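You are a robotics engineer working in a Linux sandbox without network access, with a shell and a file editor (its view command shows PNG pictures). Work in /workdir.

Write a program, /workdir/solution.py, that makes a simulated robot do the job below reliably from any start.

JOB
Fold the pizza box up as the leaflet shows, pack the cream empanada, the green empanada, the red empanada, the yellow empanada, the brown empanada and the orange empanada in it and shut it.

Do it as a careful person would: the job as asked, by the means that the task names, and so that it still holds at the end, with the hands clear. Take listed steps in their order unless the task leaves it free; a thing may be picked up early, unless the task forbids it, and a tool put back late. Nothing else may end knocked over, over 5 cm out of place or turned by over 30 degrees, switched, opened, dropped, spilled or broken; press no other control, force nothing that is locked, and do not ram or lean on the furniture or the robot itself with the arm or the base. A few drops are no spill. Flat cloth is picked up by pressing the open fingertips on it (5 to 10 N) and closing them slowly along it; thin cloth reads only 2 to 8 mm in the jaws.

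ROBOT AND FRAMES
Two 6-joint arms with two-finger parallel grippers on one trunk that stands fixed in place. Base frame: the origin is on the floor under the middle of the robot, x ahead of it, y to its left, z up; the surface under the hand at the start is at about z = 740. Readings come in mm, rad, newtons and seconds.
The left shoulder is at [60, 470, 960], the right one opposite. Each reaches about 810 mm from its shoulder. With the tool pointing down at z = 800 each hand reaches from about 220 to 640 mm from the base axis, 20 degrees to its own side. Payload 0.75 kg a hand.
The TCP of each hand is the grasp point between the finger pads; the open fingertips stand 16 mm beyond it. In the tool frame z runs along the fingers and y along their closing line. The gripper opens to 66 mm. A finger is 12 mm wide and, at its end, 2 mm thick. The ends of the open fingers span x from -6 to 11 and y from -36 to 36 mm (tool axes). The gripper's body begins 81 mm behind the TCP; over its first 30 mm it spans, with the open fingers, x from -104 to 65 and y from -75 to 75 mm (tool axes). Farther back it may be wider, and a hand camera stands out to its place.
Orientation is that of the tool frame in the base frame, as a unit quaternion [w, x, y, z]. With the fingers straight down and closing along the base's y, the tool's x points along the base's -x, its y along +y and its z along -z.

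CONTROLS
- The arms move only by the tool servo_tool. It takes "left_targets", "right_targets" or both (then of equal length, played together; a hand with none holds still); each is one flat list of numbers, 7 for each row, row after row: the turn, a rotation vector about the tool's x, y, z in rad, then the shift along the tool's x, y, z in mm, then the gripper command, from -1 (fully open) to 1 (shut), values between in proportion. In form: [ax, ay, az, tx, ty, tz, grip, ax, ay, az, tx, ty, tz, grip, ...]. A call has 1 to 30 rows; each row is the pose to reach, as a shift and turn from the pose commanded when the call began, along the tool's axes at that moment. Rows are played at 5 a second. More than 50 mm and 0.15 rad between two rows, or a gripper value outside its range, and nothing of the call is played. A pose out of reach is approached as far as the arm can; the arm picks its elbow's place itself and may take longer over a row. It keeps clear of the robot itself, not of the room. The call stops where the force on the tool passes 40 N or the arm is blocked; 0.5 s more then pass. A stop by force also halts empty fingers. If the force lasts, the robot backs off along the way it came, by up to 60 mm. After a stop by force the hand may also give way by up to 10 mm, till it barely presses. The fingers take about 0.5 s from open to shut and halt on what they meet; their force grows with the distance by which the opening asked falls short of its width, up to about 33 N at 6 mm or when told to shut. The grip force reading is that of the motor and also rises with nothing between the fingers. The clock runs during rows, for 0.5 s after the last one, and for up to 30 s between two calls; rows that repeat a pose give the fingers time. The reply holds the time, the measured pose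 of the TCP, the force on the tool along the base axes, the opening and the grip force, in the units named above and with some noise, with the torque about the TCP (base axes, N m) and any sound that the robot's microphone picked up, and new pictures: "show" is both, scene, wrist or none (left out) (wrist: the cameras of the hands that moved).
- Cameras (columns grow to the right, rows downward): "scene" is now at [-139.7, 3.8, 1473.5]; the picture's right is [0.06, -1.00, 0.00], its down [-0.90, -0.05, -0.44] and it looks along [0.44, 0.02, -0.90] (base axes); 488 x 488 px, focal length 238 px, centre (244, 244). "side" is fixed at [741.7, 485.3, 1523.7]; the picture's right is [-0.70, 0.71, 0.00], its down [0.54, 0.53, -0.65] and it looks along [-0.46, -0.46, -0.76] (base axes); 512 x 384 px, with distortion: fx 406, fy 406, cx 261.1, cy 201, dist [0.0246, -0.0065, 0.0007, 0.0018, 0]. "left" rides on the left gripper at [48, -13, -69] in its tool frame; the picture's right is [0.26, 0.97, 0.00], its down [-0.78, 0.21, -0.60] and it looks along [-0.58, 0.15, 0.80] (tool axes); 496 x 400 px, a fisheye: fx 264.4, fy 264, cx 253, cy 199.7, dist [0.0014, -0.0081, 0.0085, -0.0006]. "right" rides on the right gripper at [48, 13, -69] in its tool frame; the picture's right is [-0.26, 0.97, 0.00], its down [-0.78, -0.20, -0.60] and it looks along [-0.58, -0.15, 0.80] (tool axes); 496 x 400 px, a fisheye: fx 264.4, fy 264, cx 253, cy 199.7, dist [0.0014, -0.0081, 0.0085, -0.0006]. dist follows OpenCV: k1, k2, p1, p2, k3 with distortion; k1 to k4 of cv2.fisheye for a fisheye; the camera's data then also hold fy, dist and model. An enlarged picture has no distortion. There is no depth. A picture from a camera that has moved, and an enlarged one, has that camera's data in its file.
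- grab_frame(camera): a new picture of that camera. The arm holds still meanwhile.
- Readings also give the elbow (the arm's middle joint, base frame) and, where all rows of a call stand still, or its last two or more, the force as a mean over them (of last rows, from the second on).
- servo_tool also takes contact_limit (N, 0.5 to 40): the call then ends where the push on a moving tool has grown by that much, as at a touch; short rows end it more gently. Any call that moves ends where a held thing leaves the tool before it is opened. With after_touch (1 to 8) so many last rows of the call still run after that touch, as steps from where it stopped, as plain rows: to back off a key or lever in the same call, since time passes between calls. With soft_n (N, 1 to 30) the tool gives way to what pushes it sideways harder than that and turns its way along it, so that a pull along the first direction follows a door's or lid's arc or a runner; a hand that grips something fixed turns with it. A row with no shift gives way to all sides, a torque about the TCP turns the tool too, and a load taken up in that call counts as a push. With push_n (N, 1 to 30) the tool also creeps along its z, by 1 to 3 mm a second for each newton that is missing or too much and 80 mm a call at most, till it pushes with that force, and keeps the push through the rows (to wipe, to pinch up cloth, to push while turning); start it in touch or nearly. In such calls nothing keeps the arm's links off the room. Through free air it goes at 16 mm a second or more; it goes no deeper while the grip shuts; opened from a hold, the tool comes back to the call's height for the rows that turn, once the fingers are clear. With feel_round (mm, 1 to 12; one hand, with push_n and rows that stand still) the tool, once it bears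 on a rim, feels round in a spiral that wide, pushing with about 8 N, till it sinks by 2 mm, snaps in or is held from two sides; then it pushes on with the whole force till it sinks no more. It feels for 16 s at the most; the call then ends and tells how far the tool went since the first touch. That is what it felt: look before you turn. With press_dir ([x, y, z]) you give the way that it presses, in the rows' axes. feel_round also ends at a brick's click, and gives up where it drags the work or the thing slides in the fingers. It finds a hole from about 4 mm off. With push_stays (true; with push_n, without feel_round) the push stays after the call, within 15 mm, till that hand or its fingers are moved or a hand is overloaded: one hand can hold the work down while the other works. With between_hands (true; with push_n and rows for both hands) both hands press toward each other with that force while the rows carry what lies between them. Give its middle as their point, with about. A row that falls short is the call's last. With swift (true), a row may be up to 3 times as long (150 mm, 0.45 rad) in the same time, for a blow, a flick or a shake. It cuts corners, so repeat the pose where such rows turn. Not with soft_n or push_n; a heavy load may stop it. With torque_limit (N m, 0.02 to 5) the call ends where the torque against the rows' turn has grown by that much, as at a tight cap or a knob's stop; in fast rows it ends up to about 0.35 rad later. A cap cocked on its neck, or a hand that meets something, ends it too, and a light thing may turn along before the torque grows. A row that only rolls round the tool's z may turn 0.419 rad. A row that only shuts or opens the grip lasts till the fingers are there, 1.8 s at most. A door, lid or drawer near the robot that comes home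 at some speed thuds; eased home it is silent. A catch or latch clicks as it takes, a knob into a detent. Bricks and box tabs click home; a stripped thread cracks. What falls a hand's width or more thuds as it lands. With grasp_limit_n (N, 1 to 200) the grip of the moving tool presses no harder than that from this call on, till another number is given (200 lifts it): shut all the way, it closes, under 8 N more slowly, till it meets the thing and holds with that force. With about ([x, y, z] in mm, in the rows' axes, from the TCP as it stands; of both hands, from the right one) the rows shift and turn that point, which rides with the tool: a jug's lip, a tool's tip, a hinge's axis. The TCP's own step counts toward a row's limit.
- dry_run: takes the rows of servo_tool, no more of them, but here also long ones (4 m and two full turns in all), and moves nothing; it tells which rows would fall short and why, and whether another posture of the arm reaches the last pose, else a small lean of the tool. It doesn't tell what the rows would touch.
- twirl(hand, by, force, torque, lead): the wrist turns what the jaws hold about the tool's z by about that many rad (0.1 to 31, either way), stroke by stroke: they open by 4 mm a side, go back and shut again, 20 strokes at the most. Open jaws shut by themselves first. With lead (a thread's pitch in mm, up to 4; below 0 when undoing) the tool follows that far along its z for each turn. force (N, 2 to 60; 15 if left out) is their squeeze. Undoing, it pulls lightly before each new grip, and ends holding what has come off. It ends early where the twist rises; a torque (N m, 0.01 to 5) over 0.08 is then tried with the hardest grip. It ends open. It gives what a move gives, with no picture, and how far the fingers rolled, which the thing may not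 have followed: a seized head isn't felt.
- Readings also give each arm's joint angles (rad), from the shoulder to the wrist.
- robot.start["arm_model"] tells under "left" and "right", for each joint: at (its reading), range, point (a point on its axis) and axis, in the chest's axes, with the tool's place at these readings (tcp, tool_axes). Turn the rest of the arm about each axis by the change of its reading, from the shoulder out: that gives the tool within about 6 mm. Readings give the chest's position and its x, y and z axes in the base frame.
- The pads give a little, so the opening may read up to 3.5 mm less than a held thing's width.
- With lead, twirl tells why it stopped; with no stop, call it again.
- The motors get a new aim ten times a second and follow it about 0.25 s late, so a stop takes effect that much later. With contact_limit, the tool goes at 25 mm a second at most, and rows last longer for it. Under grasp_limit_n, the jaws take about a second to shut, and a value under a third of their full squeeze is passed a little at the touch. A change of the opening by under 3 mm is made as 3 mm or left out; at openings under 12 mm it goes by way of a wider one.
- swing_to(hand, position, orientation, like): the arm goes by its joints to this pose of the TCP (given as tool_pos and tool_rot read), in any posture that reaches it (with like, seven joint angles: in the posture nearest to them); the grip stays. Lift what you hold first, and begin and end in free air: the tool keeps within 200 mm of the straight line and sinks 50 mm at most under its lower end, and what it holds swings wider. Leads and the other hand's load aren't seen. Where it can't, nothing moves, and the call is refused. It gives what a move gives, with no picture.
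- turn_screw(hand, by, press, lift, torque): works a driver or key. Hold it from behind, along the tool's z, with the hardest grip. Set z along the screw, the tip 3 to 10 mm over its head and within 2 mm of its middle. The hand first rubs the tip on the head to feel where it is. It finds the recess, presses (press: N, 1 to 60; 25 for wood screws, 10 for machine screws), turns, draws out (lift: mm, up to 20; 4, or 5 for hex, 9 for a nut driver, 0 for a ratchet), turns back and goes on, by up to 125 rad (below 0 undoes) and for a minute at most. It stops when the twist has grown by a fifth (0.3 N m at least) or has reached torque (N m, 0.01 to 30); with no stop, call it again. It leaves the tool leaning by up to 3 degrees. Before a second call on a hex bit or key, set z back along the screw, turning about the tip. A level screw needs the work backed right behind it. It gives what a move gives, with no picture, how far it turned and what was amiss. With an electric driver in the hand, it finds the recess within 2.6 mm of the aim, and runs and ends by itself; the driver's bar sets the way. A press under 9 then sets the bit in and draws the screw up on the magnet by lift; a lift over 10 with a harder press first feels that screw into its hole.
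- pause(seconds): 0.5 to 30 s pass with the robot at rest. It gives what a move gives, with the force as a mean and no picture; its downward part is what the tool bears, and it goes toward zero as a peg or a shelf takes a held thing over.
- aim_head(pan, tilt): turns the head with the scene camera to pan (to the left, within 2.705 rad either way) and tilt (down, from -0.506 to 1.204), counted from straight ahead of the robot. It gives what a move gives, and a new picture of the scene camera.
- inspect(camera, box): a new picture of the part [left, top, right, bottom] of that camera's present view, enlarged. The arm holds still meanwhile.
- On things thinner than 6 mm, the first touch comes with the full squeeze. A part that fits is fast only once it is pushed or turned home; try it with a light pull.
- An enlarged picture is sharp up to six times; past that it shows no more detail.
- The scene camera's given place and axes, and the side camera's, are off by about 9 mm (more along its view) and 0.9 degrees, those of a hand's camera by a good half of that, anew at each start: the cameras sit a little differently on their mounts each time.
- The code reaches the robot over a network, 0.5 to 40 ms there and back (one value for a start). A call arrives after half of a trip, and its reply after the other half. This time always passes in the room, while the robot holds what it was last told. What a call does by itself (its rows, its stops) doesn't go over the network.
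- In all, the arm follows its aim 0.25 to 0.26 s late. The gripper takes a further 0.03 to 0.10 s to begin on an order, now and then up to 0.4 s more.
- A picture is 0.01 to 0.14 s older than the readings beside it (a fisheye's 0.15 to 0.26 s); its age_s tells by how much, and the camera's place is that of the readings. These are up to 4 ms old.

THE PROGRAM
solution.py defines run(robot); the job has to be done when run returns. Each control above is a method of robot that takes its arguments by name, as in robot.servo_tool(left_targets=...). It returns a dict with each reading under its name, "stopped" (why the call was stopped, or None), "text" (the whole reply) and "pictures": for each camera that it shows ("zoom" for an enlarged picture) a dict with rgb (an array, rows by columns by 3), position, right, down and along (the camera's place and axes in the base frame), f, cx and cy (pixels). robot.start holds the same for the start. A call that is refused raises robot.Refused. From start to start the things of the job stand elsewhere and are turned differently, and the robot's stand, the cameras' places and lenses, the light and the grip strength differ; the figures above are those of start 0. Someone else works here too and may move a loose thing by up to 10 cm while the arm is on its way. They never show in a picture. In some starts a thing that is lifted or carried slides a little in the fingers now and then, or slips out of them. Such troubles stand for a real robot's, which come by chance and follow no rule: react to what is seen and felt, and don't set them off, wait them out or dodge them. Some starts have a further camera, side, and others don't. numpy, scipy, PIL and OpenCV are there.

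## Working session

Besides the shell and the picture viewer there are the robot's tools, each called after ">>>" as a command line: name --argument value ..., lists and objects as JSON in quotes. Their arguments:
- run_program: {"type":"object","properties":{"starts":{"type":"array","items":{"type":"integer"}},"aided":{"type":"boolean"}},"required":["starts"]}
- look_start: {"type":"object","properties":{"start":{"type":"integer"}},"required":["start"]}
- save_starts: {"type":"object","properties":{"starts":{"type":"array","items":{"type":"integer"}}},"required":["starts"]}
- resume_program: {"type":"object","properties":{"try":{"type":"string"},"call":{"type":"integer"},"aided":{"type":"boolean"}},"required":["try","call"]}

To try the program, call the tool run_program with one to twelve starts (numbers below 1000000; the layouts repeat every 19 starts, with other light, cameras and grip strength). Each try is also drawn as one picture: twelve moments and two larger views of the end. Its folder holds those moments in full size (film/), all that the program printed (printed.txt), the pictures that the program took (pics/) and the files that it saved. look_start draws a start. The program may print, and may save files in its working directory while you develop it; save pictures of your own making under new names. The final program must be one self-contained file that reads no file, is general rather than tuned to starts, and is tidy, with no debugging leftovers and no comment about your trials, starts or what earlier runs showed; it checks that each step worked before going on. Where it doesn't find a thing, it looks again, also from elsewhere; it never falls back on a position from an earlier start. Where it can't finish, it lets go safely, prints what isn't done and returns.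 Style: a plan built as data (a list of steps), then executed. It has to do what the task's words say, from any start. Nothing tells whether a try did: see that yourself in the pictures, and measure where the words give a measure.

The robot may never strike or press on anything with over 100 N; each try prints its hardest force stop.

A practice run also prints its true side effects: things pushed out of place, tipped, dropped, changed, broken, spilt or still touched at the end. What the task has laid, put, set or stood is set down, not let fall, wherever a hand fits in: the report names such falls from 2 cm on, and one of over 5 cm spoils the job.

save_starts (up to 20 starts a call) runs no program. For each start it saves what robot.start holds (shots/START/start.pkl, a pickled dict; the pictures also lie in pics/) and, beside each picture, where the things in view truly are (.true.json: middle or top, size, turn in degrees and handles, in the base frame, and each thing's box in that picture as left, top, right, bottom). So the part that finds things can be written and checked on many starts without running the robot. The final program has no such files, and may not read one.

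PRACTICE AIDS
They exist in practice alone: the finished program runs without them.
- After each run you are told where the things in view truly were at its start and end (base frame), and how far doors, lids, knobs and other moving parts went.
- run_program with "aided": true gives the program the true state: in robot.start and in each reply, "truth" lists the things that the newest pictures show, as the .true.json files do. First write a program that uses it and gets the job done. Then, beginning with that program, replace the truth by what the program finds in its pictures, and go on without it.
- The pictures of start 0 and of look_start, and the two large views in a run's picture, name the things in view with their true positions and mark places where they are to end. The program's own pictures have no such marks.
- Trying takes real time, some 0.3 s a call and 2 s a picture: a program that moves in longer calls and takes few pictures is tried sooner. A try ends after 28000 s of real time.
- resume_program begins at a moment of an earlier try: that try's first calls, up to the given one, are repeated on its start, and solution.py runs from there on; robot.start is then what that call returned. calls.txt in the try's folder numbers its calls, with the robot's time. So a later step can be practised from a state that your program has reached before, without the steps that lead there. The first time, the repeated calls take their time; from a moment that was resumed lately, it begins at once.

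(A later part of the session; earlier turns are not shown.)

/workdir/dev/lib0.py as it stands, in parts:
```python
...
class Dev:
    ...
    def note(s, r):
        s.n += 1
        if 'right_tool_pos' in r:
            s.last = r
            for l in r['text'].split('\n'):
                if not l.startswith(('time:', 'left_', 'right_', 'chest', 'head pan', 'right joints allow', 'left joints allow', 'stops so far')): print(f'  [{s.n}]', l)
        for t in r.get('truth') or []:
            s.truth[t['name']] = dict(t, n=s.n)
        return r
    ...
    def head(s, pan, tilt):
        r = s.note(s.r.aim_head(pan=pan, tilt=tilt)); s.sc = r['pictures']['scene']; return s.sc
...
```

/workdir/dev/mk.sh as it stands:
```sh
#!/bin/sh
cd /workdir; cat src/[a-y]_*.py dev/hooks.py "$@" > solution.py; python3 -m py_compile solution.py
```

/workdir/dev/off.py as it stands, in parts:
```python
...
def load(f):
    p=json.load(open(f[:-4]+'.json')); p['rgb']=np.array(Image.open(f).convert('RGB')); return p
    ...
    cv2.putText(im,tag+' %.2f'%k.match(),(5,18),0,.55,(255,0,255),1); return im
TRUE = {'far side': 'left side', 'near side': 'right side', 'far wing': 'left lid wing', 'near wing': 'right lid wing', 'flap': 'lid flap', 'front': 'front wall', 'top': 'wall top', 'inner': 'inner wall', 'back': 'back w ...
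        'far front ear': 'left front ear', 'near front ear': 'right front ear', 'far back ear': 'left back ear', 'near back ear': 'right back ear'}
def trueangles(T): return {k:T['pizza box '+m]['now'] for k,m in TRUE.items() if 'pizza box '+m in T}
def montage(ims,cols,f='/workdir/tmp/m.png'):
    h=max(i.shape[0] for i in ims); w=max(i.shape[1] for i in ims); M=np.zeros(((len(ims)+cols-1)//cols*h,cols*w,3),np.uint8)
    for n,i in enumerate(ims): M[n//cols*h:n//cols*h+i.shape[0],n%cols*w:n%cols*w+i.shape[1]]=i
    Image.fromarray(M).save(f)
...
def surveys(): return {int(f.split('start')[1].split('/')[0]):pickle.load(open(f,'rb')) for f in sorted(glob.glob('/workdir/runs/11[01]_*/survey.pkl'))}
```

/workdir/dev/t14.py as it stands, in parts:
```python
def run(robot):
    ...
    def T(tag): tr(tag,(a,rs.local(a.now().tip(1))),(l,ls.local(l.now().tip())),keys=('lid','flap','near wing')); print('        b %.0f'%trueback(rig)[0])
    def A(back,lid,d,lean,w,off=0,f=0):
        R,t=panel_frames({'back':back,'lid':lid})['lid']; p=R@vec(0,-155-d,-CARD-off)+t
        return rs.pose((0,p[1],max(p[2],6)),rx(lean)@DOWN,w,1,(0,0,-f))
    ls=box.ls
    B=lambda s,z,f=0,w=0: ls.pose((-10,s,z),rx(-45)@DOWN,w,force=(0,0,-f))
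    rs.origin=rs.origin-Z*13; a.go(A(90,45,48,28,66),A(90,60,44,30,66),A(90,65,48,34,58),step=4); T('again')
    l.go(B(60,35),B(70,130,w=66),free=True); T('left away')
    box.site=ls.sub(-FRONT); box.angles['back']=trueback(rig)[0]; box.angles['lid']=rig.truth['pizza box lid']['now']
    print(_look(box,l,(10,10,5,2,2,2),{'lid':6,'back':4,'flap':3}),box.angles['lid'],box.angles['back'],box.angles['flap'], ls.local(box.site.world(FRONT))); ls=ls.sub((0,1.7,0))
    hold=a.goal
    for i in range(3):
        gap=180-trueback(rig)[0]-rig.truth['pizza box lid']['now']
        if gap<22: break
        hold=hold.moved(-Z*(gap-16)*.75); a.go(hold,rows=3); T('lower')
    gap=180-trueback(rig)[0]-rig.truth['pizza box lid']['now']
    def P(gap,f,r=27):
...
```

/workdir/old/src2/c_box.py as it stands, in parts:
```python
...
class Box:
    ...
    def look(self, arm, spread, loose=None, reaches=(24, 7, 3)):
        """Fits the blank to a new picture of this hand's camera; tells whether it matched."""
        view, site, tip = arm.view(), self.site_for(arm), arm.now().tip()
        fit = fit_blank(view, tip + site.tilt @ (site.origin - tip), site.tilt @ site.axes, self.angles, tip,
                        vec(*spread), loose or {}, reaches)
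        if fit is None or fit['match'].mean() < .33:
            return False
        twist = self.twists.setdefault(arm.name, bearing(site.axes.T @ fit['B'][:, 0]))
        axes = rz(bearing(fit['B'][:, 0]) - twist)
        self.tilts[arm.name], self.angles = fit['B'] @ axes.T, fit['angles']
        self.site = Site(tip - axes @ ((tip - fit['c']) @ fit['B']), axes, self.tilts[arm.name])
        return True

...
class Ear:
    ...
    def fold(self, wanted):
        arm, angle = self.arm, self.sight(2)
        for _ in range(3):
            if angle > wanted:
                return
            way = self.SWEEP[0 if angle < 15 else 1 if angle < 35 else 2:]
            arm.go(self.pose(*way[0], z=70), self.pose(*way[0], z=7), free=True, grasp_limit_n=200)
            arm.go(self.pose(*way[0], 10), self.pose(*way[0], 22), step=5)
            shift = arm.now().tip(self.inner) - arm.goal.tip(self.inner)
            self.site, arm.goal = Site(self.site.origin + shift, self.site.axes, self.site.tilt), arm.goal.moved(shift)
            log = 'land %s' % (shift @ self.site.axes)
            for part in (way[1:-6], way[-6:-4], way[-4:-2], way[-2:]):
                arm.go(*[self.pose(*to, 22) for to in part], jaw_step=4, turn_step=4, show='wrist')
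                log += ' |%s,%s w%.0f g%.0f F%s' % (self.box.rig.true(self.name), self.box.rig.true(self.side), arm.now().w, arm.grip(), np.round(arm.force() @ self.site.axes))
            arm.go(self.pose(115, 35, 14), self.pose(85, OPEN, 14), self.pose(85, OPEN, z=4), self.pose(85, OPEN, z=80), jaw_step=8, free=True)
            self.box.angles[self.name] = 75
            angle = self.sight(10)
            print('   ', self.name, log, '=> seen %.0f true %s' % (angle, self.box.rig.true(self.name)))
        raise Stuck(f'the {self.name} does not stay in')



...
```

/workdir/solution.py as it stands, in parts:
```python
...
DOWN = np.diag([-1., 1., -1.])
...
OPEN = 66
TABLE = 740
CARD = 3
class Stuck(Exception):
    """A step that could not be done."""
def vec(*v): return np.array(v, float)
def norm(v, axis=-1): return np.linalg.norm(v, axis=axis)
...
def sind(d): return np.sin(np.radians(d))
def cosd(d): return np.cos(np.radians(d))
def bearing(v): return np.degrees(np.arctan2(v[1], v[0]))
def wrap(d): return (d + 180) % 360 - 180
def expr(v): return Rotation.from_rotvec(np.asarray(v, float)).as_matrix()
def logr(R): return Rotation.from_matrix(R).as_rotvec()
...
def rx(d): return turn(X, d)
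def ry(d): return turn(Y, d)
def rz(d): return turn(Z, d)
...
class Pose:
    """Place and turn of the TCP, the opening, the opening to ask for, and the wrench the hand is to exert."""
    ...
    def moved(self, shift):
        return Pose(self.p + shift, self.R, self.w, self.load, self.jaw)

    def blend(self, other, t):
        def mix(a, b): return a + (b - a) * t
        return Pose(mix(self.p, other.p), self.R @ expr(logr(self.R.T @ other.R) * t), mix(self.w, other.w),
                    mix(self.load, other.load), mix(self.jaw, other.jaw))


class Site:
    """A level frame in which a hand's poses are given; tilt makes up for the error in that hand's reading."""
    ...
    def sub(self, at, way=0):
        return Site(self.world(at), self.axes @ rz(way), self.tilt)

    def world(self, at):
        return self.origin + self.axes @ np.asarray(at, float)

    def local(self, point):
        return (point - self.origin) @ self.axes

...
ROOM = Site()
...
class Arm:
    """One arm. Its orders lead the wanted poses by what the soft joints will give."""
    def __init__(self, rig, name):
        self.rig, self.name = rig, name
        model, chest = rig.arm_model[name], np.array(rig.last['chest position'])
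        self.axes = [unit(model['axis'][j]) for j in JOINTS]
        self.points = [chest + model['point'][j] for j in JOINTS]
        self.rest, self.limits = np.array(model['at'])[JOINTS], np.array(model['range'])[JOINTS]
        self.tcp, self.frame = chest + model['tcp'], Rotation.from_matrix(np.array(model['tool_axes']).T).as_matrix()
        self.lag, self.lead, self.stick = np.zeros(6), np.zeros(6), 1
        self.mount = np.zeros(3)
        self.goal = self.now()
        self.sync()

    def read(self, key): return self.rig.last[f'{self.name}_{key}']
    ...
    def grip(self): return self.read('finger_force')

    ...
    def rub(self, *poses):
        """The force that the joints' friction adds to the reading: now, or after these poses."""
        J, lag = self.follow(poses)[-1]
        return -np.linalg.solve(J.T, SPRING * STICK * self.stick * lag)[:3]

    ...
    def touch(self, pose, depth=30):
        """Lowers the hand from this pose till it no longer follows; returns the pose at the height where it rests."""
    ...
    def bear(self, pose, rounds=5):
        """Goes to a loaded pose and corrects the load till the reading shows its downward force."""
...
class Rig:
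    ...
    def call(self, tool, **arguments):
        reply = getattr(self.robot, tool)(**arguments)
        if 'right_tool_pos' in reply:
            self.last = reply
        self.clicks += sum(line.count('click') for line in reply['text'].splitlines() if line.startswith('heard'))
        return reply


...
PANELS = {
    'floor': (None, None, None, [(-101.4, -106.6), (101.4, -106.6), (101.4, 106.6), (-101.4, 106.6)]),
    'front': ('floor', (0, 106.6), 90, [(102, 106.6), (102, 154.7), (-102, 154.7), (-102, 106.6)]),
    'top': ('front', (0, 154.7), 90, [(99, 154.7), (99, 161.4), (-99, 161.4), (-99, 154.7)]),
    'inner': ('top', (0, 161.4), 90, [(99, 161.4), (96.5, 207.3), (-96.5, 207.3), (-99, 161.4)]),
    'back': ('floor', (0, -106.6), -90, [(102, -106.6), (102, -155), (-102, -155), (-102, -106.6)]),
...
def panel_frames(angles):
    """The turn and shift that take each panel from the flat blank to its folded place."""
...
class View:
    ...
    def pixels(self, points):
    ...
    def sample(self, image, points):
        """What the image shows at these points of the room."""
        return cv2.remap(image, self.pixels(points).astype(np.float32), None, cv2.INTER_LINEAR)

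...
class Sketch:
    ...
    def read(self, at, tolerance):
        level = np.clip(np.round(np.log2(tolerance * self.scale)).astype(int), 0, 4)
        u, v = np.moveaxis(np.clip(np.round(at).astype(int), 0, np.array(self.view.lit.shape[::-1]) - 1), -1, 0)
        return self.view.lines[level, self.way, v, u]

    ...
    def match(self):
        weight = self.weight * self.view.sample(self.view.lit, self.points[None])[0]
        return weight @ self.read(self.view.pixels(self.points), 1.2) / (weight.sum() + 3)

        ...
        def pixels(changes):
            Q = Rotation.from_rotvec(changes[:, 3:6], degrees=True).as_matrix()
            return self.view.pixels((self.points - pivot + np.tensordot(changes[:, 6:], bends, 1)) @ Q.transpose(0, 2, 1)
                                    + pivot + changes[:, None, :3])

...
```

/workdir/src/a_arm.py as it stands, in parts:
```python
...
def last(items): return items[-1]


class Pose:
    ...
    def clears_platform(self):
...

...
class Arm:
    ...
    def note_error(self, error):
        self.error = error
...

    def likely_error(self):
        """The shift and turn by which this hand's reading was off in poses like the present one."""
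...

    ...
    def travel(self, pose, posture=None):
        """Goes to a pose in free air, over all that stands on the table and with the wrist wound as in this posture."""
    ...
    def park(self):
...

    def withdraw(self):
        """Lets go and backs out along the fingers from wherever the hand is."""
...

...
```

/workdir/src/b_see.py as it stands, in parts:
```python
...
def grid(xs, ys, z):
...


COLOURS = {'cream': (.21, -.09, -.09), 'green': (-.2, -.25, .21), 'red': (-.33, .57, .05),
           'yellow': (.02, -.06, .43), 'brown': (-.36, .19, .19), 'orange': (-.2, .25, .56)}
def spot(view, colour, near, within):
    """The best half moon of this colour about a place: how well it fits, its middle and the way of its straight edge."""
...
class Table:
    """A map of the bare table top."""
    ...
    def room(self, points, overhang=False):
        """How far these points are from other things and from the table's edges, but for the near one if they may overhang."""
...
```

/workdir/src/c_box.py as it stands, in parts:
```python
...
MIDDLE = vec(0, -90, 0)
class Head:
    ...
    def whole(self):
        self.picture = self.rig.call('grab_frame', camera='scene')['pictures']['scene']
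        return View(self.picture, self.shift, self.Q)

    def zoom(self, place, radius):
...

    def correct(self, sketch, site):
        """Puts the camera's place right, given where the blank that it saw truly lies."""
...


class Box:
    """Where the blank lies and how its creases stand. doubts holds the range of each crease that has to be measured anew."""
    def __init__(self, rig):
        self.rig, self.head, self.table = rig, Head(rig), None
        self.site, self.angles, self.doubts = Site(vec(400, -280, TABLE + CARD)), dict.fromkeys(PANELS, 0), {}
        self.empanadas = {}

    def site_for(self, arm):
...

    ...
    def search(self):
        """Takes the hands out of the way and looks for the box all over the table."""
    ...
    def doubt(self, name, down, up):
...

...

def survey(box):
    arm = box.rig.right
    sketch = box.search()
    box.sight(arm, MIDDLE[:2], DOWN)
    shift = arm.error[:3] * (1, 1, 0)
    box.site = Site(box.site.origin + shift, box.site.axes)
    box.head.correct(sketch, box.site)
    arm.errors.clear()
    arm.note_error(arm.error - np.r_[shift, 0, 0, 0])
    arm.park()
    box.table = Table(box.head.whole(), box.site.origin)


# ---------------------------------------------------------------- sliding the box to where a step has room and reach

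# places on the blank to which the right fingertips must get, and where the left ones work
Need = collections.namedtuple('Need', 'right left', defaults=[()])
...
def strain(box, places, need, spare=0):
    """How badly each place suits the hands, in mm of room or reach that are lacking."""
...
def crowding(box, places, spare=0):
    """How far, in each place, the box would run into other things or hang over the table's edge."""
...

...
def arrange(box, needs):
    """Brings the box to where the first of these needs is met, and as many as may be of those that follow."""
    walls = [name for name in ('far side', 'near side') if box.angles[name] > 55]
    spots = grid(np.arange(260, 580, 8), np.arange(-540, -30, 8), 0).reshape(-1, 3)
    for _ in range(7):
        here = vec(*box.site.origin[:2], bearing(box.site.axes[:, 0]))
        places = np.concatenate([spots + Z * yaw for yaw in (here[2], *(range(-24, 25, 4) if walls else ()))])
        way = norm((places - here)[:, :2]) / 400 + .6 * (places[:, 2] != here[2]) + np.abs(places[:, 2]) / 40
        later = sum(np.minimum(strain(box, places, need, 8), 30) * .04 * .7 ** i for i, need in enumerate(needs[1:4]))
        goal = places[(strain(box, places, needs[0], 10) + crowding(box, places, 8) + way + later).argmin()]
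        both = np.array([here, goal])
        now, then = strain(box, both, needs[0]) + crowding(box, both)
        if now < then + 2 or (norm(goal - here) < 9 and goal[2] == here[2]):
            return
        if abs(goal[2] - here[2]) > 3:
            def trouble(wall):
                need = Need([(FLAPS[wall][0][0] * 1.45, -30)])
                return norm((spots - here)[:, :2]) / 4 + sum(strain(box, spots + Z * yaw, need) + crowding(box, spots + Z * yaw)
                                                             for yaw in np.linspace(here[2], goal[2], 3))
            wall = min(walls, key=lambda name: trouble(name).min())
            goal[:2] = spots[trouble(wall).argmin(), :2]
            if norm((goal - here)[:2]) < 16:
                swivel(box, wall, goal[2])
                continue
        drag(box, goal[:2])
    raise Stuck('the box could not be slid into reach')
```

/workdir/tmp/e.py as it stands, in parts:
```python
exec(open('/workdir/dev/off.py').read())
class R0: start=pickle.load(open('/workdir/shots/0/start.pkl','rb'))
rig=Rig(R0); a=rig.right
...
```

```bash
cd /workdir; python3 - <<'E'
s=open('src/c_box.py').read()
a=s.index('def survey('); b=s.index('# ---------------------------------------------------------------- sliding')
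s=s[:a]+'''def survey(box):
    """Finds the flat blank, sets the scene camera right by it and by the right hand's view of it, and maps the table."""
    arm, sketch = box.rig.right, box.search()
    ray = sketch.c - sketch.view.p
    box.site.origin = sketch.c + ray * (TABLE + CARD - sketch.c[2]) / ray[2]
    box.head.correct(sketch, box.site)
    box.sight(arm, MIDDLE[:2], DOWN)
    shift = arm.errors.pop()[1] * (1, 1, 0, 0, 0, 0)
    box.site.origin, box.head.shift = box.site.origin + shift[:3], box.head.shift + shift[:3]
    arm.note_error(arm.error - shift)
    arm.park()
    box.table = Table(box.head.whole(), box.site.origin)


'''+s[b:]
open('src/c_box.py','w').write(s)
E
cat > src/d_fold.py <<'E'


# ---------------------------------------------------------------- raising a flap that lies on the table

# name: place on the crease, way out, width
FLAPS = {'far side': ((101.4, 0), 0, 47.6), 'near side': ((-101.4, 0), 180, 47.6), 'far wing': ((97, -270), 0, 40),
         'near wing': ((-97, -270), 180, 40), 'flap': ((0, -358), -90, 40), 'inner': ((0, 154.7), 90, 52.6),
         'front': ((0, 106.6), 90, 54.8)}


class Flap:
    """Folds with one hand: one fingertip holds the card down inside the crease, the other works on the flap's edge."""

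    def __init__(self, box, name):
        self.box, self.arm, self.name = box, box.rig.right, name
        self.place, self.way, self.width = FLAPS[name]
        self.edge = self.place + self.width * rz(self.way)[:2, 0]
        self.tall, self.level = 35 * (name == 'front'), -2.6
        self.site, self.drift, choices = self.at_crease(), None, []
        for self.inner, self.cant in itertools.product((1, -1), (9, -9, 20, -20)):
            ease, posture = self.arm.ease([self.pose(0, lean, 46) for lean in range(-3, 47, 7)])
            choices.append((min(ease, .35) + .01 * ease - .003 * abs(self.cant), self.inner, self.cant, posture))
        ease, self.inner, self.cant, self.posture = max(choices, key=first)
        if ease < -.1:
            raise Stuck(f'the {name} is out of reach')

    def at_crease(self):
        return self.box.site_for(self.arm).sub((*self.place, 0), self.way)

    def attitude(self, lean):
        """The tool is canted and skewed a little so that the lowest corner of the outer finger leads."""
        return ry(-lean) @ rz(-9 * np.sign(self.cant)) @ rx(self.cant) @ rz(90 * self.inner) @ DOWN

    def pose(self, inside, lean, w, press=0, pull=0, moment=0, jaw=None, z=0):
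        return self.site.pose((-inside, 0, z + 5 * abs(sind(self.cant))), self.attitude(lean), w, self.inner,
                              (-pull, 0, -press), (0, -moment, 0), jaw)

    def sight(self):
        """Returns the angle at which the flap's edge stands."""
        self.box.sight(self.arm, self.place, rz(self.way) @ self.attitude(0), self.posture)
        R, t = panel_frames(self.box.angles)['top' if self.tall else self.name]
        out, _, rise = (R @ vec(*self.edge, -CARD / 2) + t - vec(*self.place, -CARD / 2)) @ rz(self.way)
        self.site, self.width = self.at_crease(), np.hypot(out, rise)
        return bearing((out, rise))

    def hover(self, inside, z):
        self.arm.go(self.pose(inside, 0, OPEN, z=z), free=True)
        if not self.box.look(self.arm, (3, 3, 2, .7, .7, .5), .36):
            raise Stuck('the box is not where it was')
        self.site = self.at_crease()

    def settle(self, pose):
        """Takes the place where the inner fingertip has come to rest as the place that this pose meant."""
        shift = self.arm.now().tip(self.inner) - pose.tip(self.inner)
        self.site.origin, self.arm.goal = self.site.origin + shift, pose.moved(shift)

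    def land(self, inside, lean):
        self.arm.go(self.pose(inside, lean, OPEN, z=7), free=True)
        self.arm.stick = .5
        for z in range(0, -18, -3):
            self.arm.go(self.pose(inside, lean, OPEN, 13, z=z), step=5)
            if self.arm.force()[2] > 8:
                break
        self.settle(self.pose(inside, lean, OPEN, 13))

    def lean(self):
        across = (self.arm.now().R[:, 1] * -self.inner) @ self.site.tilt @ self.site.axes
        return bearing(across[::2]) - bearing((self.attitude(0)[:, 1] * -self.inner)[::2])

    def rehearse(self, inside):
        """Rolls the hand on its pressed inner fingertip till the outer one bears on the table.

        That tells how the reading drifts per degree of roll, and the lean at which both fingertips touch."""
        arm, leans, places = self.arm, [], []
        self.land(inside, 24)
        for lean in (21, 14, 7, 3, -1, -4, -7, -10):
            arm.go(self.pose(inside, lean, OPEN, 22), turn_step=3.5, rows=2)
            if lean > 0:
                leans, places = leans + [self.lean()], places + [arm.now().tip(self.inner)]
                self.settle(arm.goal)
                continue
            self.drift, upright = np.polyfit(leans, places, 1)
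            lifted = (arm.now().tip(self.inner) - upright - self.drift * self.lean())[2]
            if lifted > 1.2:
                self.level = self.lean() + np.degrees(lifted / OPEN)
                break

    def stroke(self, angle):
        """Pinches the flap's edge and rolls the hand inward, so that the edge is carried up on the pad."""
        arm, n = self.arm, self.width
        rise = n * sind(angle)
        inside = np.sqrt(59 ** 2 - rise ** 2) - n * cosd(angle)

        def span(roll):
            return inside * cosd(roll) + np.sqrt(max(n * n - (rise + inside * sind(roll)) ** 2, 1)) - 2 * sind(roll)
        self.hover(inside, 25 + rise + self.tall)
        if self.drift is None:
            self.rehearse(inside)
            self.site.origin = self.site.origin + self.drift * (self.level - 3)
        else:
            self.land(inside, 0)
        level = self.level
        arm.go(self.pose(inside, level, OPEN, 14), self.pose(inside, level + .3, span(0) + 4, 24, 3), rows=2)
        level += np.clip(self.level + .2 - self.lean(), -1, 1)
        arm.go(self.pose(inside, level + .3, span(0) - 1, 24, 4, jaw=span(0) - 3), rows=3)
        arm.goal = self.pose(inside, level + .3, arm.now().w, 24, 4, jaw=span(0) - 3)
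        base = self.site.origin + (arm.now().tip(self.inner) - arm.goal.tip(self.inner)) * (1, 1, 0)
        caught = slack = asked = arm.now().w - span(0)
        press, pull, done = 24, 4, .3
        self.log = 'L%.1f d%.0f l%.1f w%.1f g%.0f' % (self.level, inside, self.lean() - self.level, caught, arm.grip())  # DEV

        def rolled(roll):
            self.site.origin = base + self.drift * roll
            return self.pose(inside, level + roll, span(roll) + slack, press, pull, min(.6, roll / 20), span(roll) + asked - squeeze)
        stages = (((3, 7), (6.5, 7), (9, 11), (13, 11), (18, 11), (24, 9), (30, 7), (36, 6), (42, 5)) if angle < 8 else
                  ((4, 6), (10, 7), (17, 7), (24, 6), (30, 5), (36, 5), (42, 5)))
        for roll, squeeze in stages:
            force = (arm.force() - arm.rub() + arm.rub(rolled(done), rolled(roll))) @ self.site.axes
            press += np.clip(30 - force[2], -8, 8 if done < 5 else 3)
            pull += np.clip(10 - force[0], -5, 4 if done < 5 else 2)
            stopped = arm.go(*map(rolled, np.linspace(done + .3, roll, 5 if roll == 9 else 3)), jaw_step=70)
            slack = arm.now().w - span(roll)
            self.log += ' |%.0f w%.0f g%.0f F%.0f,%.0f' % (roll, slack - caught, arm.grip(), *(arm.force() @ self.site.axes)[::2])  # DEV
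            if stopped or slack < caught - 14 or (arm.grip() < 3 and roll < 20):
                break
            if arm.grip() < (18 if squeeze > 9 else 6 if roll < 20 else 0):
                asked = min(asked, slack)
            done = roll
        self.let_go(inside, level + roll)

    def flatten(self, angle, end):
        """Closes the jaws over a flap that stands high enough to slide up the pad, and leans in to press it over."""
        arm, n = self.arm, self.width
        inside = 60 - n * cosd(angle) - angle / 15
        flat = end > 170 and inside > n + 4.5
        inside, end = min(n + 7 if flat else 38, inside), min(end, 155 if flat else 165)
        self.hover(inside, 16 + n * sind(angle) + self.tall)
        self.land(inside, 0)
        base, way, drift = self.site.origin, [], np.zeros(3) if self.drift is None else self.drift
        for fold in np.linspace(angle, end, 21):
            lean = np.clip(fold - 45, 0, 42) if self.tall else np.clip((fold - 65) * .8, 0, 40)
            self.site.origin = base + drift * lean
            on_edge = n * sind(fold - lean) > inside * sind(lean) and fold - lean < 90
            w = inside * cosd(lean) + n * cosd(fold - lean) if on_edge else 0
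            w = min(max(w, inside * sind(fold) / sind(fold - lean) * (fold - lean > 45)), OPEN)
            way.append(self.pose(inside, lean, w - 3 * (fold < 80), 22, 8))
        stopped = arm.go(*way)
        self.log = 'flatten to %.0f d%.0f w%.0f/%.0f g%.0f F%.0f,%.0f' % (end, inside, arm.now().w, arm.goal.w, arm.grip(), *(arm.force() @ self.site.axes)[::2])  # DEV
        if flat and not stopped:
            for lean in (25, 15, 5):
                self.site.origin = base + drift * lean
                arm.go(self.pose(inside, lean, 21, 24, 3))
        self.let_go(inside, lean)

    def let_go(self, inside, lean):
        arm = self.arm
        self.settle(self.pose(inside, lean, arm.now().w, 11, jaw=arm.goal.jaw))
        arm.stick, top = 1, self.width + 15 + self.tall
        lean = max(lean, 25) if arm.now().w < 30 else lean
        arm.go(self.pose(inside, lean, min(OPEN, arm.now().w + 15), 11), self.pose(inside, lean * .4, OPEN, 8),
               self.pose(inside, 0, OPEN, z=3), self.pose(inside, 0, OPEN, z=top), jaw_step=7, turn_step=7, free=True)


def fold(box, name, wanted, end):
    """Bends a flap over as far as the end angle, again and again till it stays at the wanted one."""
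    flap = Flap(box, name)
    angle = flap.sight()
    for _ in range(10):
        if angle > wanted:
            return
        box.doubts[name] = (max(box.angles[name] - 20, 0), min(box.angles[name] + (44 if angle < 24 else 66), 115))
        if name == 'front':
            box.doubts.update(top=(0, 24), inner=(40, 110))
        if angle < 24:
            flap.stroke(angle)
        else:
            flap.flatten(angle, end)
        before, angle = angle, flap.sight()
        log(name, flap.log, '=> %.0f' % angle)  # DEV
        if before > wanted - 8:
            end += 8
        if angle < min(before + 2, 24):
            flap.drift = None
    if angle <= wanted:
        raise Stuck(f'the {name} does not stay up')


# ---------------------------------------------------------------- turning an ear in

class Ear:
    """One fingertip holds the floor down beside the side wall; the other sweeps the ear round its upright crease.

    The sweep and the way back are given as the direction from the one fingertip to the other, and the opening."""

    ANCHOR = vec(85, 65, 0)
    SWEEP = ((30, 66), (50, 66), (70, 66), (85, 60), (100, 50), (110, 39), (120, 28), (126, 18), (130, 9))
    BACK = ((115, 35), (85, 66))

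    def __init__(self, box, name):
        self.box, self.arm, self.name, self.side = box, box.rig.right, name, PANELS[name][0]
        self.mirror = vec(1 if 'far' in name else -1, 1 if 'front' in name else -1, 1)
        self.anchor, self.site, choices = self.ANCHOR * self.mirror, box.site_for(self.arm), []
        for self.inner in (1, -1):
            ease, posture = self.arm.ease([self.pose(*to) for to in self.SWEEP])
            facing = self.attitude(30)[:, 0] @ (self.mirror * Y)
            choices.append((min(ease, .3) + .1 * facing, self.inner, posture))
        _, self.inner, self.posture = max(choices, key=first)

    def attitude(self, way, lean=7):
        return rz(bearing(rz(way)[:, 0] * self.mirror)) @ ry(-lean) @ rz(90 * self.inner) @ DOWN

    def pose(self, way, w, press=0, z=0):
        return self.site.pose(self.anchor + Z * z, self.attitude(way), w, self.inner, (0, 0, -press))

    def sight(self):
        self.site = self.box.sight(self.arm, self.anchor[:2], self.attitude(60, 0), self.posture)
        return self.box.angles[self.name]

    def path(self, angle):
        return self.SWEEP[0 if angle < 15 else 1 if angle < 35 else 2:]

    def sweep(self, angle):
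        arm, way = self.arm, self.path(angle)
        arm.go(self.pose(*way[0], z=70), free=True)
        if not self.box.look(arm):
            raise Stuck('the box is not where it was')
        self.site = self.box.site_for(arm)
        self.box.doubts[self.name] = (max(angle - 20, 0), 116)
        self.box.doubt(self.side, 8, 8)
        arm.go(self.pose(*way[0], z=7), free=True)
        for z in range(0, -15, -3):
            arm.go(self.pose(*way[0], 12, z), step=5)
            if arm.force()[2] > 8:
                break
        shift = arm.now().tip(self.inner) - self.pose(*way[0]).tip(self.inner)
        self.site.origin = self.site.origin + shift
        arm.goal = self.pose(*way[0], 12)
        arm.go(*(self.pose(*to, 21) for to in way), jaw_step=4.5, turn_step=4.5)
        self.log = 'land %s w%.0f g%.0f F%s' % (shift @ self.site.axes, arm.now().w, arm.grip(), np.round(arm.force() @ self.site.axes))  # DEV
        arm.go(*(self.pose(*to, 15) for to in self.BACK), *(self.pose(*self.BACK[-1], z=z) for z in (4, 80)), jaw_step=8, free=True)


class Tuck(Ear):
    """Folds a turned-in ear flat against its wall; the holding fingertip stands beyond the ear's end."""

    ANCHOR = vec(39, 86, 0)
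    SWEEP = [(bearing(v), norm(v)) for v in (vec(62.4 - (39.5 + a / 27) * sind(a), 17.1 + (39.5 + a / 27) * cosd(a))
                                             for a in range(40, 180, 15))]
    BACK = SWEEP[8:1:-2]

    def path(self, angle):
        return self.SWEEP


def turn_in(box, method, name, wanted):
    ear = method(box, name)
    angle = ear.sight()
    for _ in range(3):
        if angle > wanted:
            return
        ear.sweep(angle)
        angle = ear.sight()
        log(name, ear.log, '=> %.0f' % angle)  # DEV
    if angle <= wanted:
        raise Stuck(f'the {name} does not stay in')
E
cat > src/e_lock.py <<'E'


# ---------------------------------------------------------------- rolling the front wall over

FRONT, BACK = vec(0, 106.6, 0), vec(0, -106.6, -CARD / 2)


def on_panel(angles, name, v, z=-CARD):
    """Where a point of a panel's middle line gets to: how far out from the front crease and how high."""
    R, t = panel_frames(angles)[name]
    return (R @ vec(0, v, z) + t - FRONT)[1:]


class Helper:
    """The left hand at the front wall. Its places are counted outward and upward from the wall's crease."""

    def __init__(self, box):
        self.box, self.arm = box, box.rig.left
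        self.site = box.site_for(self.arm).sub(FRONT)
        for self.lean in range(36, 60, 4):
            if self.arm.ease([self.pose(-14, z, 0) for z in (25, 70)])[0] > .15:
                break
        self.site = box.sight(self.arm, (-40, 160), rx(-self.lean - 8) @ DOWN, high=140).sub(FRONT)

    def pose(self, out, z, w, push=0, press=0, tipped=0, lean=0):
        Q, hinge, R = rx(tipped), BACK - FRONT, ry(-20) @ rx(-max(lean, self.lean + tipped / 2)) @ DOWN
        return self.site.pose(hinge + Q @ (vec(-45, out, z) - hinge), R, w, 1, Q @ vec(0, -push, -press))

    def poke(self, out, z, press=0):
        """Shut fingers near the box's middle line."""
        return self.site.pose((-10, out, z), rx(-max(self.lean + 4, 45)) @ DOWN, 0, force=(0, 0, -press))

    def tip(self):
        return self.site.local(self.arm.now().tip(1))

    def stand_wall(self, out, push):
        self.arm.go(self.pose(70, 90, OPEN), self.pose(62, 28, OPEN), free=True)
        self.arm.go(self.pose(45, 26, OPEN), self.pose(out, 30, OPEN, push), step=5)

    def hold(self):
        """Pushes the wall nearly upright with the lower finger, then bears on its turned-over part with the upper."""
        upper = on_panel({**self.box.angles, 'front': 80, 'inner': self.box.angles['inner'] + 10}, 'inner', 196)
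        across = 10 - upper[0]
        out, w, z = 15, across / cosd(self.lean), max(upper[1] - across * sind(self.lean) / cosd(self.lean), 12)
        self.stand_wall(out, 5)
        for press in (0, 4, 7, 7):
            out += np.clip(5 + self.tip()[2] / 5 - self.tip()[1], -4, 6)
            self.arm.go(self.pose(out, z, w, 5 - press / 2, press), step=4, jaw_step=5, rows=2)

    def back_wall(self):
        """Lifts the upper finger and leaves the lower one behind the wall."""
        _, out, z = self.tip()
        self.arm.go(self.pose(out, z, OPEN, 2), rows=3)

    def over_ridge(self):
        self.arm.go(self.pose(30, 40, OPEN), self.pose(30, 80, 40), self.pose(-15, 62, 0, lean=46), free=True)
        self.arm.go(self.pose(-15, 46, 0, 1, 6, lean=46), step=5)

    def press_ridge(self, force):
        return self.arm.bear(self.pose(-15, min(self.tip()[2], 52), 0, force / 8, force, lean=46))

    def back_up(self):
        self.arm.go(self.poke(40, 90), self.poke(30, 30), self.poke(3, 30), free=True)

    def leave(self):
        now = self.arm.now()
        self.arm.go(*(Pose(now.p + self.site.axes @ by, now.R, now.w) for by in ((0, 4, 6), (0, 50, 35), (-20, 110, 120))), free=True)


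class Anchor:
    """The right hand's fingertips hold the blank down, the hand leaning away from the front wall."""

    def __init__(self, box, at):
        self.arm, self.at = box.rig.right, at
        self.site = box.sight(self.arm, at, DOWN)

    def pose(self, z, press=0):
        return self.site.pose((*self.at, z), rx(20) @ DOWN, 6, -1, (0, 0, -press))

    def press(self):
        self.arm.go(self.pose(80), self.pose(20), free=True)
        self.arm.bear(self.arm.touch(self.pose(8, 25)))

    def lift(self):
        self.arm.go(self.pose(0), self.pose(12), step=3)
        self.arm.go(self.pose(100), free=True)


class Roll:
    """The right hand rolls the front wall over the ears and squeezes it till its tabs click into the floor."""

    def __init__(self, box):
        self.rig, self.arm = box.rig, box.rig.right
        self.site = box.sight(self.arm, (60, -20), DOWN, high=130).sub(FRONT)

    def pose(self, out, z, w, press=0, pull=0, lean=0, jaw=None):
        return self.site.pose((62, out, z), rx(lean) @ DOWN, w, -1, (0, pull, -press), jaw=jaw)

    def tip(self):
        return self.site.local(self.arm.now().tip(-1))

    def free_ears(self):
        """Lifts the inner wall off the ears, so that they spring back against the front wall."""
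        self.arm.go(self.pose(-40, 75, 46), self.pose(-75, 90, OPEN, lean=42), self.pose(-70, 27, OPEN, lean=42), free=True)
        self.arm.go(*(self.pose(*at, OPEN, lean=42) for at in ((-36, 27), (-30, 50), (-22, 72), (-70, 85))), step=6, free=True)

    def turn_down(self, helper):
        arm = self.arm
        arm.go(self.pose(-70, 100, 46), self.pose(-30, 84, 46), free=True)
        arm.go(self.pose(-32, 52, 46, 8, 3), step=4)
        helper.back_wall()
        for press, pull in ((14, 5), (20, 7), (27, 10), (27, 3), (27, 12), (27, 0), (27, 12), (27, 5)):
            z = min(self.tip()[2], 60)
            if z < 40:
                return True
            arm.go(self.pose(3 - np.sqrt(35 ** 2 - (55 - z) ** 2), z - 2, 44, press, pull), rows=4)
        return self.tip()[2] < 40

    def straddle(self):
        self.arm.go(self.pose(-30, 84, 46), self.pose(-30, 25, 46), step=15, free=True)

    def pinch(self):
        self.arm.go(*(self.pose(3 - max(jaw, 9), 17, max(jaw, 9), jaw=jaw) for jaw in (32, 22, 12, 0)), rows=3)
        self.rig.call('pause', seconds=1.5)

    def seat(self):
        """Rolls the pinch inward, which draws the inner wall down."""
        _, out, z = self.tip()
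        self.arm.go(*(self.pose(out, z - lean / 3, 9, lean=lean, jaw=0) for lean in (6, 12, 3)), rows=3)

    def ease(self, w):
        _, out, z = self.site.local(self.arm.now().tip())
        self.arm.go(self.pose(out - w / 2 - 1, z, w), rows=4)

    def let_go(self):
        self.ease(16)
        self.ease(34)
        self.arm.go(self.pose(self.tip()[1], 70, 34), self.pose(-70, 130, OPEN), free=True)


def roll_over(box):
    rig = box.rig
    if box.angles['front'] < 80:
        rig.clicks, anchor = 0, Anchor(box, (-35, 0))
        anchor.press()
        helper = Helper(box)
        helper.hold()
        anchor.lift()
        box.doubts.update({'front': (40, 100), 'top': (0, 40), 'inner': (40, 120), 'far front ear': (60, 120), 'near front ear': (60, 120)})
        roll = Roll(box)
        box.doubts.update(front=(40, 96), top=(0, 90), inner=(50, 120))
        if not roll.turn_down(helper):
            roll.free_ears()
            if not roll.turn_down(helper):
                raise Stuck('the front wall does not roll over the ears')
    else:
        helper, roll = Helper(box), Roll(box)
        roll.straddle()
    roll.pinch()
    helper.over_ridge()
    for move in (lambda: helper.press_ridge(36), lambda: roll.ease(14), roll.pinch, roll.seat) * 2 + (lambda: helper.press_ridge(36),):
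        if rig.clicks < 2:
            move()
    roll.let_go()
    helper.leave()
    box.angles.update({name: 90 for name in PANELS if name in ('top', 'inner') or 'front' in name or 'side' in name})
    box.doubts = {'front': (40, 92)}
    box.sight(rig.right, (0, 0), DOWN)
    if box.angles['front'] < 80 or not rig.clicks:
        box.doubts.update({'far side': (70, 90), 'near side': (70, 90), 'front': (40, 92), 'top': (30, 90), 'inner': (50, 120)})
        raise Stuck('the front wall has not locked')
    rig.left.park()


# ---------------------------------------------------------------- the back wall and the lid

def tip_tray(box):
    """Starts the back crease: the right hand holds the back wall down, the left swings the tray up and back."""
    anchor = Anchor(box, (0, -140))
    anchor.press()
    helper = Helper(box)
    box.doubts.update(back=(0, 40))
    helper.stand_wall(2, 8)
    tipped = [helper.pose(0, 32, OPEN, 10, tipped=angle) for angle in range(0, 60, 6)]
    while len(tipped) > 6 and helper.arm.ease(tipped)[0] < .08:
        tipped.pop()
    helper.arm.go(*tipped[1:], *tipped[:3:-1], helper.pose(0, 32, OPEN, 3, tipped=20), step=10)
    anchor.lift()
    helper.arm.go(*(helper.pose(0, 32, OPEN, tipped=angle) for angle in (14, 7, 0)), helper.pose(40, 35, OPEN), step=6, free=True)
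    helper.leave()
    box.sight(box.rig.right, (0, -200), DOWN)
    if box.angles['back'] < 5:
        raise Stuck('the back crease has not given')


class Lid:
    """The right hand at the lid."""

    # back wall, lid, how far along the lid the fingertip bears, the hand's lean
    RISE = ((30, 0, 175, 62), (55, 0, 165, 62))

    def __init__(self, box, at, lean):
        self.box, self.arm = box, box.rig.right
        self.site = box.sight(self.arm, at, rx(lean) @ DOWN, high=max(170, box.rig.overhead - TABLE - 40))

    def grasp(self, back, w, off=0):
        angles = self.box.angles
        R, t = panel_frames({'back': back, 'lid': angles['lid'], 'flap': min(angles['flap'], 120 - back)})['flap']
        return self.site.pose(R @ vec(0, -372 - off, -CARD / 2) + t, R @ rx(90) @ DOWN, w, jaw=0 if w == CARD else w)

    def pose(self, back, lid, along, lean, w=0, off=0):
        out, z = on_panel({'back': back, 'lid': lid}, 'lid', -155 - along, -CARD - off)
        return self.site.pose(FRONT + (0, out, max(z, 6)), rx(lean) @ DOWN, w, 1)

    def work_crease(self):
        """Takes the lid by its flap, swings it up about the back crease and lays it down again."""
        arm, back = self.arm, self.box.angles['back']
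        arm.go(self.grasp(back, 36, 60), self.grasp(back, 32, 4), free=True)
        arm.go(self.grasp(back, CARD), rows=4)
        arm.go(*(self.grasp(angle, CARD) for angle in np.linspace(back, 80, 9)), step=14)
        arm.go(*(self.grasp(angle, CARD) for angle in np.linspace(70, 26, 5)), step=20)
        arm.go(self.grasp(26, 24), self.grasp(26, 24, 70), rows=3, free=True)

    def get_under(self):
        beside = self.pose(16, 0, 290, 55, off=30)
        self.arm.go(Pose((*beside.p[:2], self.arm.goal.p[2]), beside.R, 0), beside, self.pose(16, 0, 178, 60, off=34),
                    turn_step=7, free=True)

    def stand(self):
        """Pushes the back wall upright and the lid on over it, and lets them come back as far as they will."""
        self.arm.go(*(self.pose(*to) for to in (*self.RISE, (90, 0, 150, 58), (90, 20, 150, 55), (90, 38, 150, 50))), step=14)
        self.arm.go(*(self.pose(*to) for to in ((80, 20, 150, 58), (55, 10, 165, 62), (28, 0, 175, 62))), step=14)
        beside = self.pose(28, 0, 290, 55)
        self.arm.go(beside, beside.moved(Z * 130), free=True)


def raise_back(box):
    helper, lid = Helper(box), Lid(box, (0, -330), 25)
    helper.back_up()
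    if box.angles['back'] < 24:
        lid.work_crease()
    box.doubts.update(back=(0, 70), lid=(-4, 50))
    lid.get_under()
    lid.stand()
    helper.leave()
    box.search()
    box.doubts = {}
    if box.angles['back'] + box.angles['lid'] < 26:
        raise Stuck('the back wall does not stay up')


def shut(box):
    """The right hand brings the lid down and holds it by its rear edge; the left one tucks the flap in and presses it home."""
    left, right = box.rig.arms
    helper, lid = Helper(box), Lid(box, (0, -60), 20)

    def gap():
        box.doubts = {'back': (76, 92), 'lid': (40, 100), 'flap': (36, 100)}
        sketch = box.track(vec(0, 0, 40), 200)
        if not sketch:
            raise Stuck('the box is not where it was')
        box.measure(sketch, keep_doubts=True)
        return 180 - box.angles['back'] - box.angles['lid']

    def at_flap(opening, flap, along=27):
        return on_panel({'back': back, 'lid': 180 - back - opening, 'flap': flap}, 'flap', -358 - along)
    helper.back_up()
    try:
        lid.get_under()
        right.go(*(lid.pose(*to) for to in (*lid.RISE, (70, 20, 150, 58), (85, 30, 125, 50, 15), (90, 45, 85, 35, 45))), step=14)
        right.go(*(lid.pose(*to) for to in ((90, 45, 50, 28, OPEN), (90, 60, 44, 30, OPEN), (90, 63, 48, 34, 58))), step=5)
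        hold, opening = right.goal, gap()
        for _ in range(4):
            if not 17 < opening < 21.5:
                hold = hold.moved(-Z * np.clip(.75 * (opening - 19), -6, 8))
                right.go(hold, rows=3)
                opening = gap()
        back, flap, helper.site = box.angles['back'], box.angles['flap'], box.site_for(left).sub(FRONT)
        ahead = at_flap(opening, flap) + (25, 5)
        left.go(helper.poke(60, 35), helper.poke(60, ahead[1]), helper.poke(*ahead), free=True)
        left.go(*(helper.poke(*at_flap(*to)) for to in ((opening, flap), (opening, 80), (opening - 1, 112))), step=4)
        for lower, along in ((15, 27), (11, 24), (7, 14)):
            right.go(hold.moved(-Z * .8 * (opening - lower)), rows=2)
            left.go(helper.poke(*at_flap(lower, 112, along)), step=4)
        left.go(helper.poke(*helper.tip()[1:] + (25, 6)), step=3)
        right.go(hold.moved(-Z * (opening + 1)), step=2)
        left.go(helper.poke(20, 110), helper.poke(-30, 100), free=True)
        left.go(helper.poke(-30, 51), helper.poke(-30, 51, 10), step=5)
        left.go(helper.poke(-30, 60), step=3)
        right.go(*(hold.moved(lid.site.axes @ by) for by in ((0, -8, -10), (0, -20, 30))), step=3)
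        right.go(hold.moved(lid.site.axes @ (0, -120, 130)), free=True)
        helper.leave()
        opening = gap()
    finally:
        box.doubts = {'back': (20, 92), 'lid': (0, 100), 'flap': (36, 100)}
    if opening > 3:
        raise Stuck('the lid does not stay shut')
E
cat > src/f_pack.py <<'E'


# ---------------------------------------------------------------- packing

SLOTS = dict(zip(COLOURS, [vec(u, v, 0) for u, v in ((51, -44), (-51, -44), (0, -44), (51, 40), (0, 40), (-51, 40))]))
HAND_OVER = SLOTS['orange']
SOFT_GRIP, CARRY = 5, 70


def find(box, colour):
    """Where an empanada lies and the way of its straight edge, as the scene camera shows it."""
    for arm in box.rig.arms:
        arm.park()
    if not box.empanadas:
        whole = box.head.whole()
        middle = np.median([spot(whole, name, vec(470, 100), 250)[1] for name in COLOURS], 0)
        view = box.head.zoom(middle, 220)
        box.empanadas = {name: spot(view, name, middle, 150)[1] for name in COLOURS}
    near = box.empanadas[colour]
    for within, least in ((24, .28), (130, .33), (300, .33)):
        score, place, way = spot(box.head.zoom(near, max(within + 60, 200)), colour, near, within)
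        log('find', colour, within, '%.2f' % score, place, way, nearest(place))  # DEV
        if score > least:
            box.empanadas[colour] = place
            return place, way
    raise Stuck(f'the {colour} empanada is not to be seen')


def plan_carry(box, place, way, slot):
    """The hand, its posture and its turns at the empanada and in the box that make the easiest carry; None if there is none."""
    for lean, cant in ((0, 0), (10, 0), (20, 0), (10, 7), (10, -7), (20, 7), (20, -7), (30, 0), (30, 8), (30, -8)):
        choices, held = [], rx(cant) @ ry(-lean) @ DOWN
        for arm, flip, turned in itertools.product(box.rig.arms, (0, 180), (90, -90)):
            start, end = ROOM.pose(place, rz(way + flip) @ held, OPEN), box.site.pose(slot, rz(turned) @ held, OPEN)
            if start.clears_platform() and end.clears_platform():
                ease, posture = arm.ease([start, *(start.blend(end, t).moved(Z * CARRY) for t in (0, .33, .67, 1)), end])
                choices.append((min(ease, .4) - norm(logr(start.R.T @ end.R)) / 50, arm, posture, start.R, rz(turned) @ held, slot))
        if choices and max(map(first, choices)) > .12:
            return max(choices, key=first)[1:]
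    return None


def carry(box, colour, way, arm, posture, at_pick, in_box, slot):
    place, site = box.empanadas[colour], Site(arm.error[:3], tilt=expr(arm.error[3:]))
    arm.travel(site.pose(place + Z * 110, at_pick, OPEN), posture)
    site.tilt = expr(arm.likely_error()[3:])
    arm.go(site.pose(place + Z * 50, at_pick, OPEN), free=True)
    view, tip = arm.view(), arm.now().tip()
    view.R, view.p = site.tilt.T @ view.R, site.local(tip + (view.p - tip) @ site.tilt)
    score, place, seen = spot(view, colour, place, 26)
    log('near', colour, arm.name, '%.2f' % score, place, seen, nearest(place), 'lean %.0f' % np.degrees(np.arccos(-at_pick[2, 2])), slot)  # DEV
    if score < .28 or abs(sind(seen - way)) > .4:
        raise Stuck(f'the {colour} empanada is not where it was')
    R = rz(wrap(2 * (seen - way)) / 4) @ at_pick
    arm.go(site.pose(place + Z * 22, R, 62), site.pose(place + Z * 4, R, 62), step=12, free=True)
    rest = arm.touch(site.pose(place, R, 62), 15).moved(Z * 3)
    grasp = Pose(rest.p, rest.R, 36, jaw=0)
    arm.go(rest, rows=2)
    arm.go(grasp, grasp, rows=5, jaw_step=OPEN, grasp_limit_n=SOFT_GRIP)
    log('   grasp', site.local(arm.now().tip()), 'w%.1f g%.1f' % (arm.now().w, arm.grip()))  # DEV
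    site = box.site_for(arm)
    if (arm.now().w < 20 or arm.go(grasp.moved(Z * CARRY), step=14, carrying=True)
            or arm.go(site.pose(slot + Z * CARRY, in_box, 36, jaw=0), step=24, free=True, carrying=True) or arm.now().w < 20):
        raise Stuck(f'the {colour} empanada has slipped')
    if not box.look(arm, (8, 8, 3, 1, 1, 1), .4) and box.track(spread=(50, 50, .5, .2, .2, 6)):
        arm.go(box.site_for(arm).pose(slot + Z * CARRY, in_box, 36, jaw=0), step=24, free=True)
        box.look(arm, (8, 8, 3, 1, 1, 1), .4)
    site = box.site_for(arm)
    arm.go(*(site.pose(slot + Z * z, in_box, 36, jaw=0) for z in (CARRY - 15, 25)), step=14, free=True)
    arm.go(site.pose(slot + Z * 5, in_box, 36, jaw=0), step=7)
    log('   set', site.local(arm.now().tip()), 'w%.1f g%.1f' % (arm.now().w, arm.grip()), arm.force())  # DEV
    w = arm.now().w + 11
    box.empanadas[colour] = box.site.world(slot + Z * 7)
    arm.go(*(site.pose(slot + Z * z, in_box, w) for z in (5, 30, 110)), rows=3, free=True)


def pack(box, colour):
    """Carries an empanada to its slot, by way of the last slot where no one hand reaches both it and its own."""
    for _ in range(4):
        place, way = find(box, colour)
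        box.search()
        if norm((box.site.local(place) - SLOTS[colour])[:2]) < 16:
            return
        plan = plan_carry(box, place, way, SLOTS[colour]) or plan_carry(box, place, way, HAND_OVER)
        if not plan:
            raise Stuck(f'the {colour} empanada is out of reach')
        carry(box, colour, way, *plan)
    raise Stuck(f'the {colour} empanada does not stay in its place')
E
cat > src/g_plan.py <<'E'


# ---------------------------------------------------------------- the plan

Step = collections.namedtuple('Step', 'name need act arguments', defaults=[()])

FAR_SIDE, NEAR_SIDE = (Need([(e * 155, v) for v in (-20, 20)]) for e in (1, -1))
FAR_WING, NEAR_WING = (Need([(e * 144, v) for v in (-290, -250)]) for e in (1, -1))
AT_FRONT = [(-45, 135), (-10, 115)]

PLAN = [
    Step('find the blank', None, survey),
    Step('raise the far side', FAR_SIDE, fold, ('far side', 72, 152)),
    Step('raise the near side', NEAR_SIDE, fold, ('near side', 72, 152)),
    Step('turn the near front ear in', Need([(-148, 65)]), turn_in, (Ear, 'near front ear', 62)),
    Step('turn the near back ear in', Need([(-148, -65)]), turn_in, (Ear, 'near back ear', 56)),
    Step('turn the far back ear in', Need([(148, -65)]), turn_in, (Ear, 'far back ear', 56)),
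    Step('turn the far front ear in', Need([(148, 65)]), turn_in, (Ear, 'far front ear', 62)),
    Step('crease the inner wall', Need([(-50, 214), (0, 214)]), fold, ('inner', 58, 135)),
    Step('raise the front wall', Need([(-50, 170), (0, 170)]), fold, ('front', 44, 105)),
    Step('roll the front wall over', Need([(130, 70), (-70, 0)], AT_FRONT), roll_over),
    Step('tuck the far back ear in', Need([(135, -86), (-50, -86)]), turn_in, (Tuck, 'far back ear', 86)),
    Step('fold the far wing in', FAR_WING, fold, ('far wing', 87, 180)),
    Step('tuck the near back ear in', Need([(-110, -86), (70, -86)]), turn_in, (Tuck, 'near back ear', 86)),
    Step('fold the near wing in', NEAR_WING, fold, ('near wing', 87, 180)),
    Step('fold the flap in', Need([(-60, -405), (70, -405)]), fold, ('flap', 46, 108)),
    Step('crease the back wall', Need([(-60, -140), (70, -140)], AT_FRONT + [(-45, 60)]), tip_tray),
    Step('raise the back wall', Need([(-60, -370), (70, -370)], AT_FRONT), raise_back),
    Step('slide the box to the sheet', Need([(-70, -60), (70, -60), (-60, -370), (70, -370)], AT_FRONT + [(51, -44)] * 2), Box.search),
    *(Step(f'pack the {colour} empanada', None, pack, (colour,)) for colour in COLOURS),
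    Step('shut the lid', None, shut),
]
TRIES = 4


def run(robot):
    rig = Rig(robot)
    box = Box(rig)
    for number, step in enumerate(PLAN):
        for attempt in range(TRIES):
            try:
                begin(box, step, attempt)  # DEV
                if attempt and box.table:
                    box.search()
                    box.table = Table(box.head.whole(), box.site.origin) if step.need else box.table
                if step.need:
                    arrange(box, [later.need for later in PLAN[number:] if later.need])
                step.act(box, *step.arguments)
                break
            except (Stuck, robot.Refused) as trouble:
                reason = trouble
                log('TROUBLE', trouble)  # DEV
                for arm in rig.arms[::-1]:
                    arm.withdraw()
        else:
            print(f'Stopped, because {reason}. Not done: ' + '; '.join(step.name for step in PLAN[number:]) + '.')
            break
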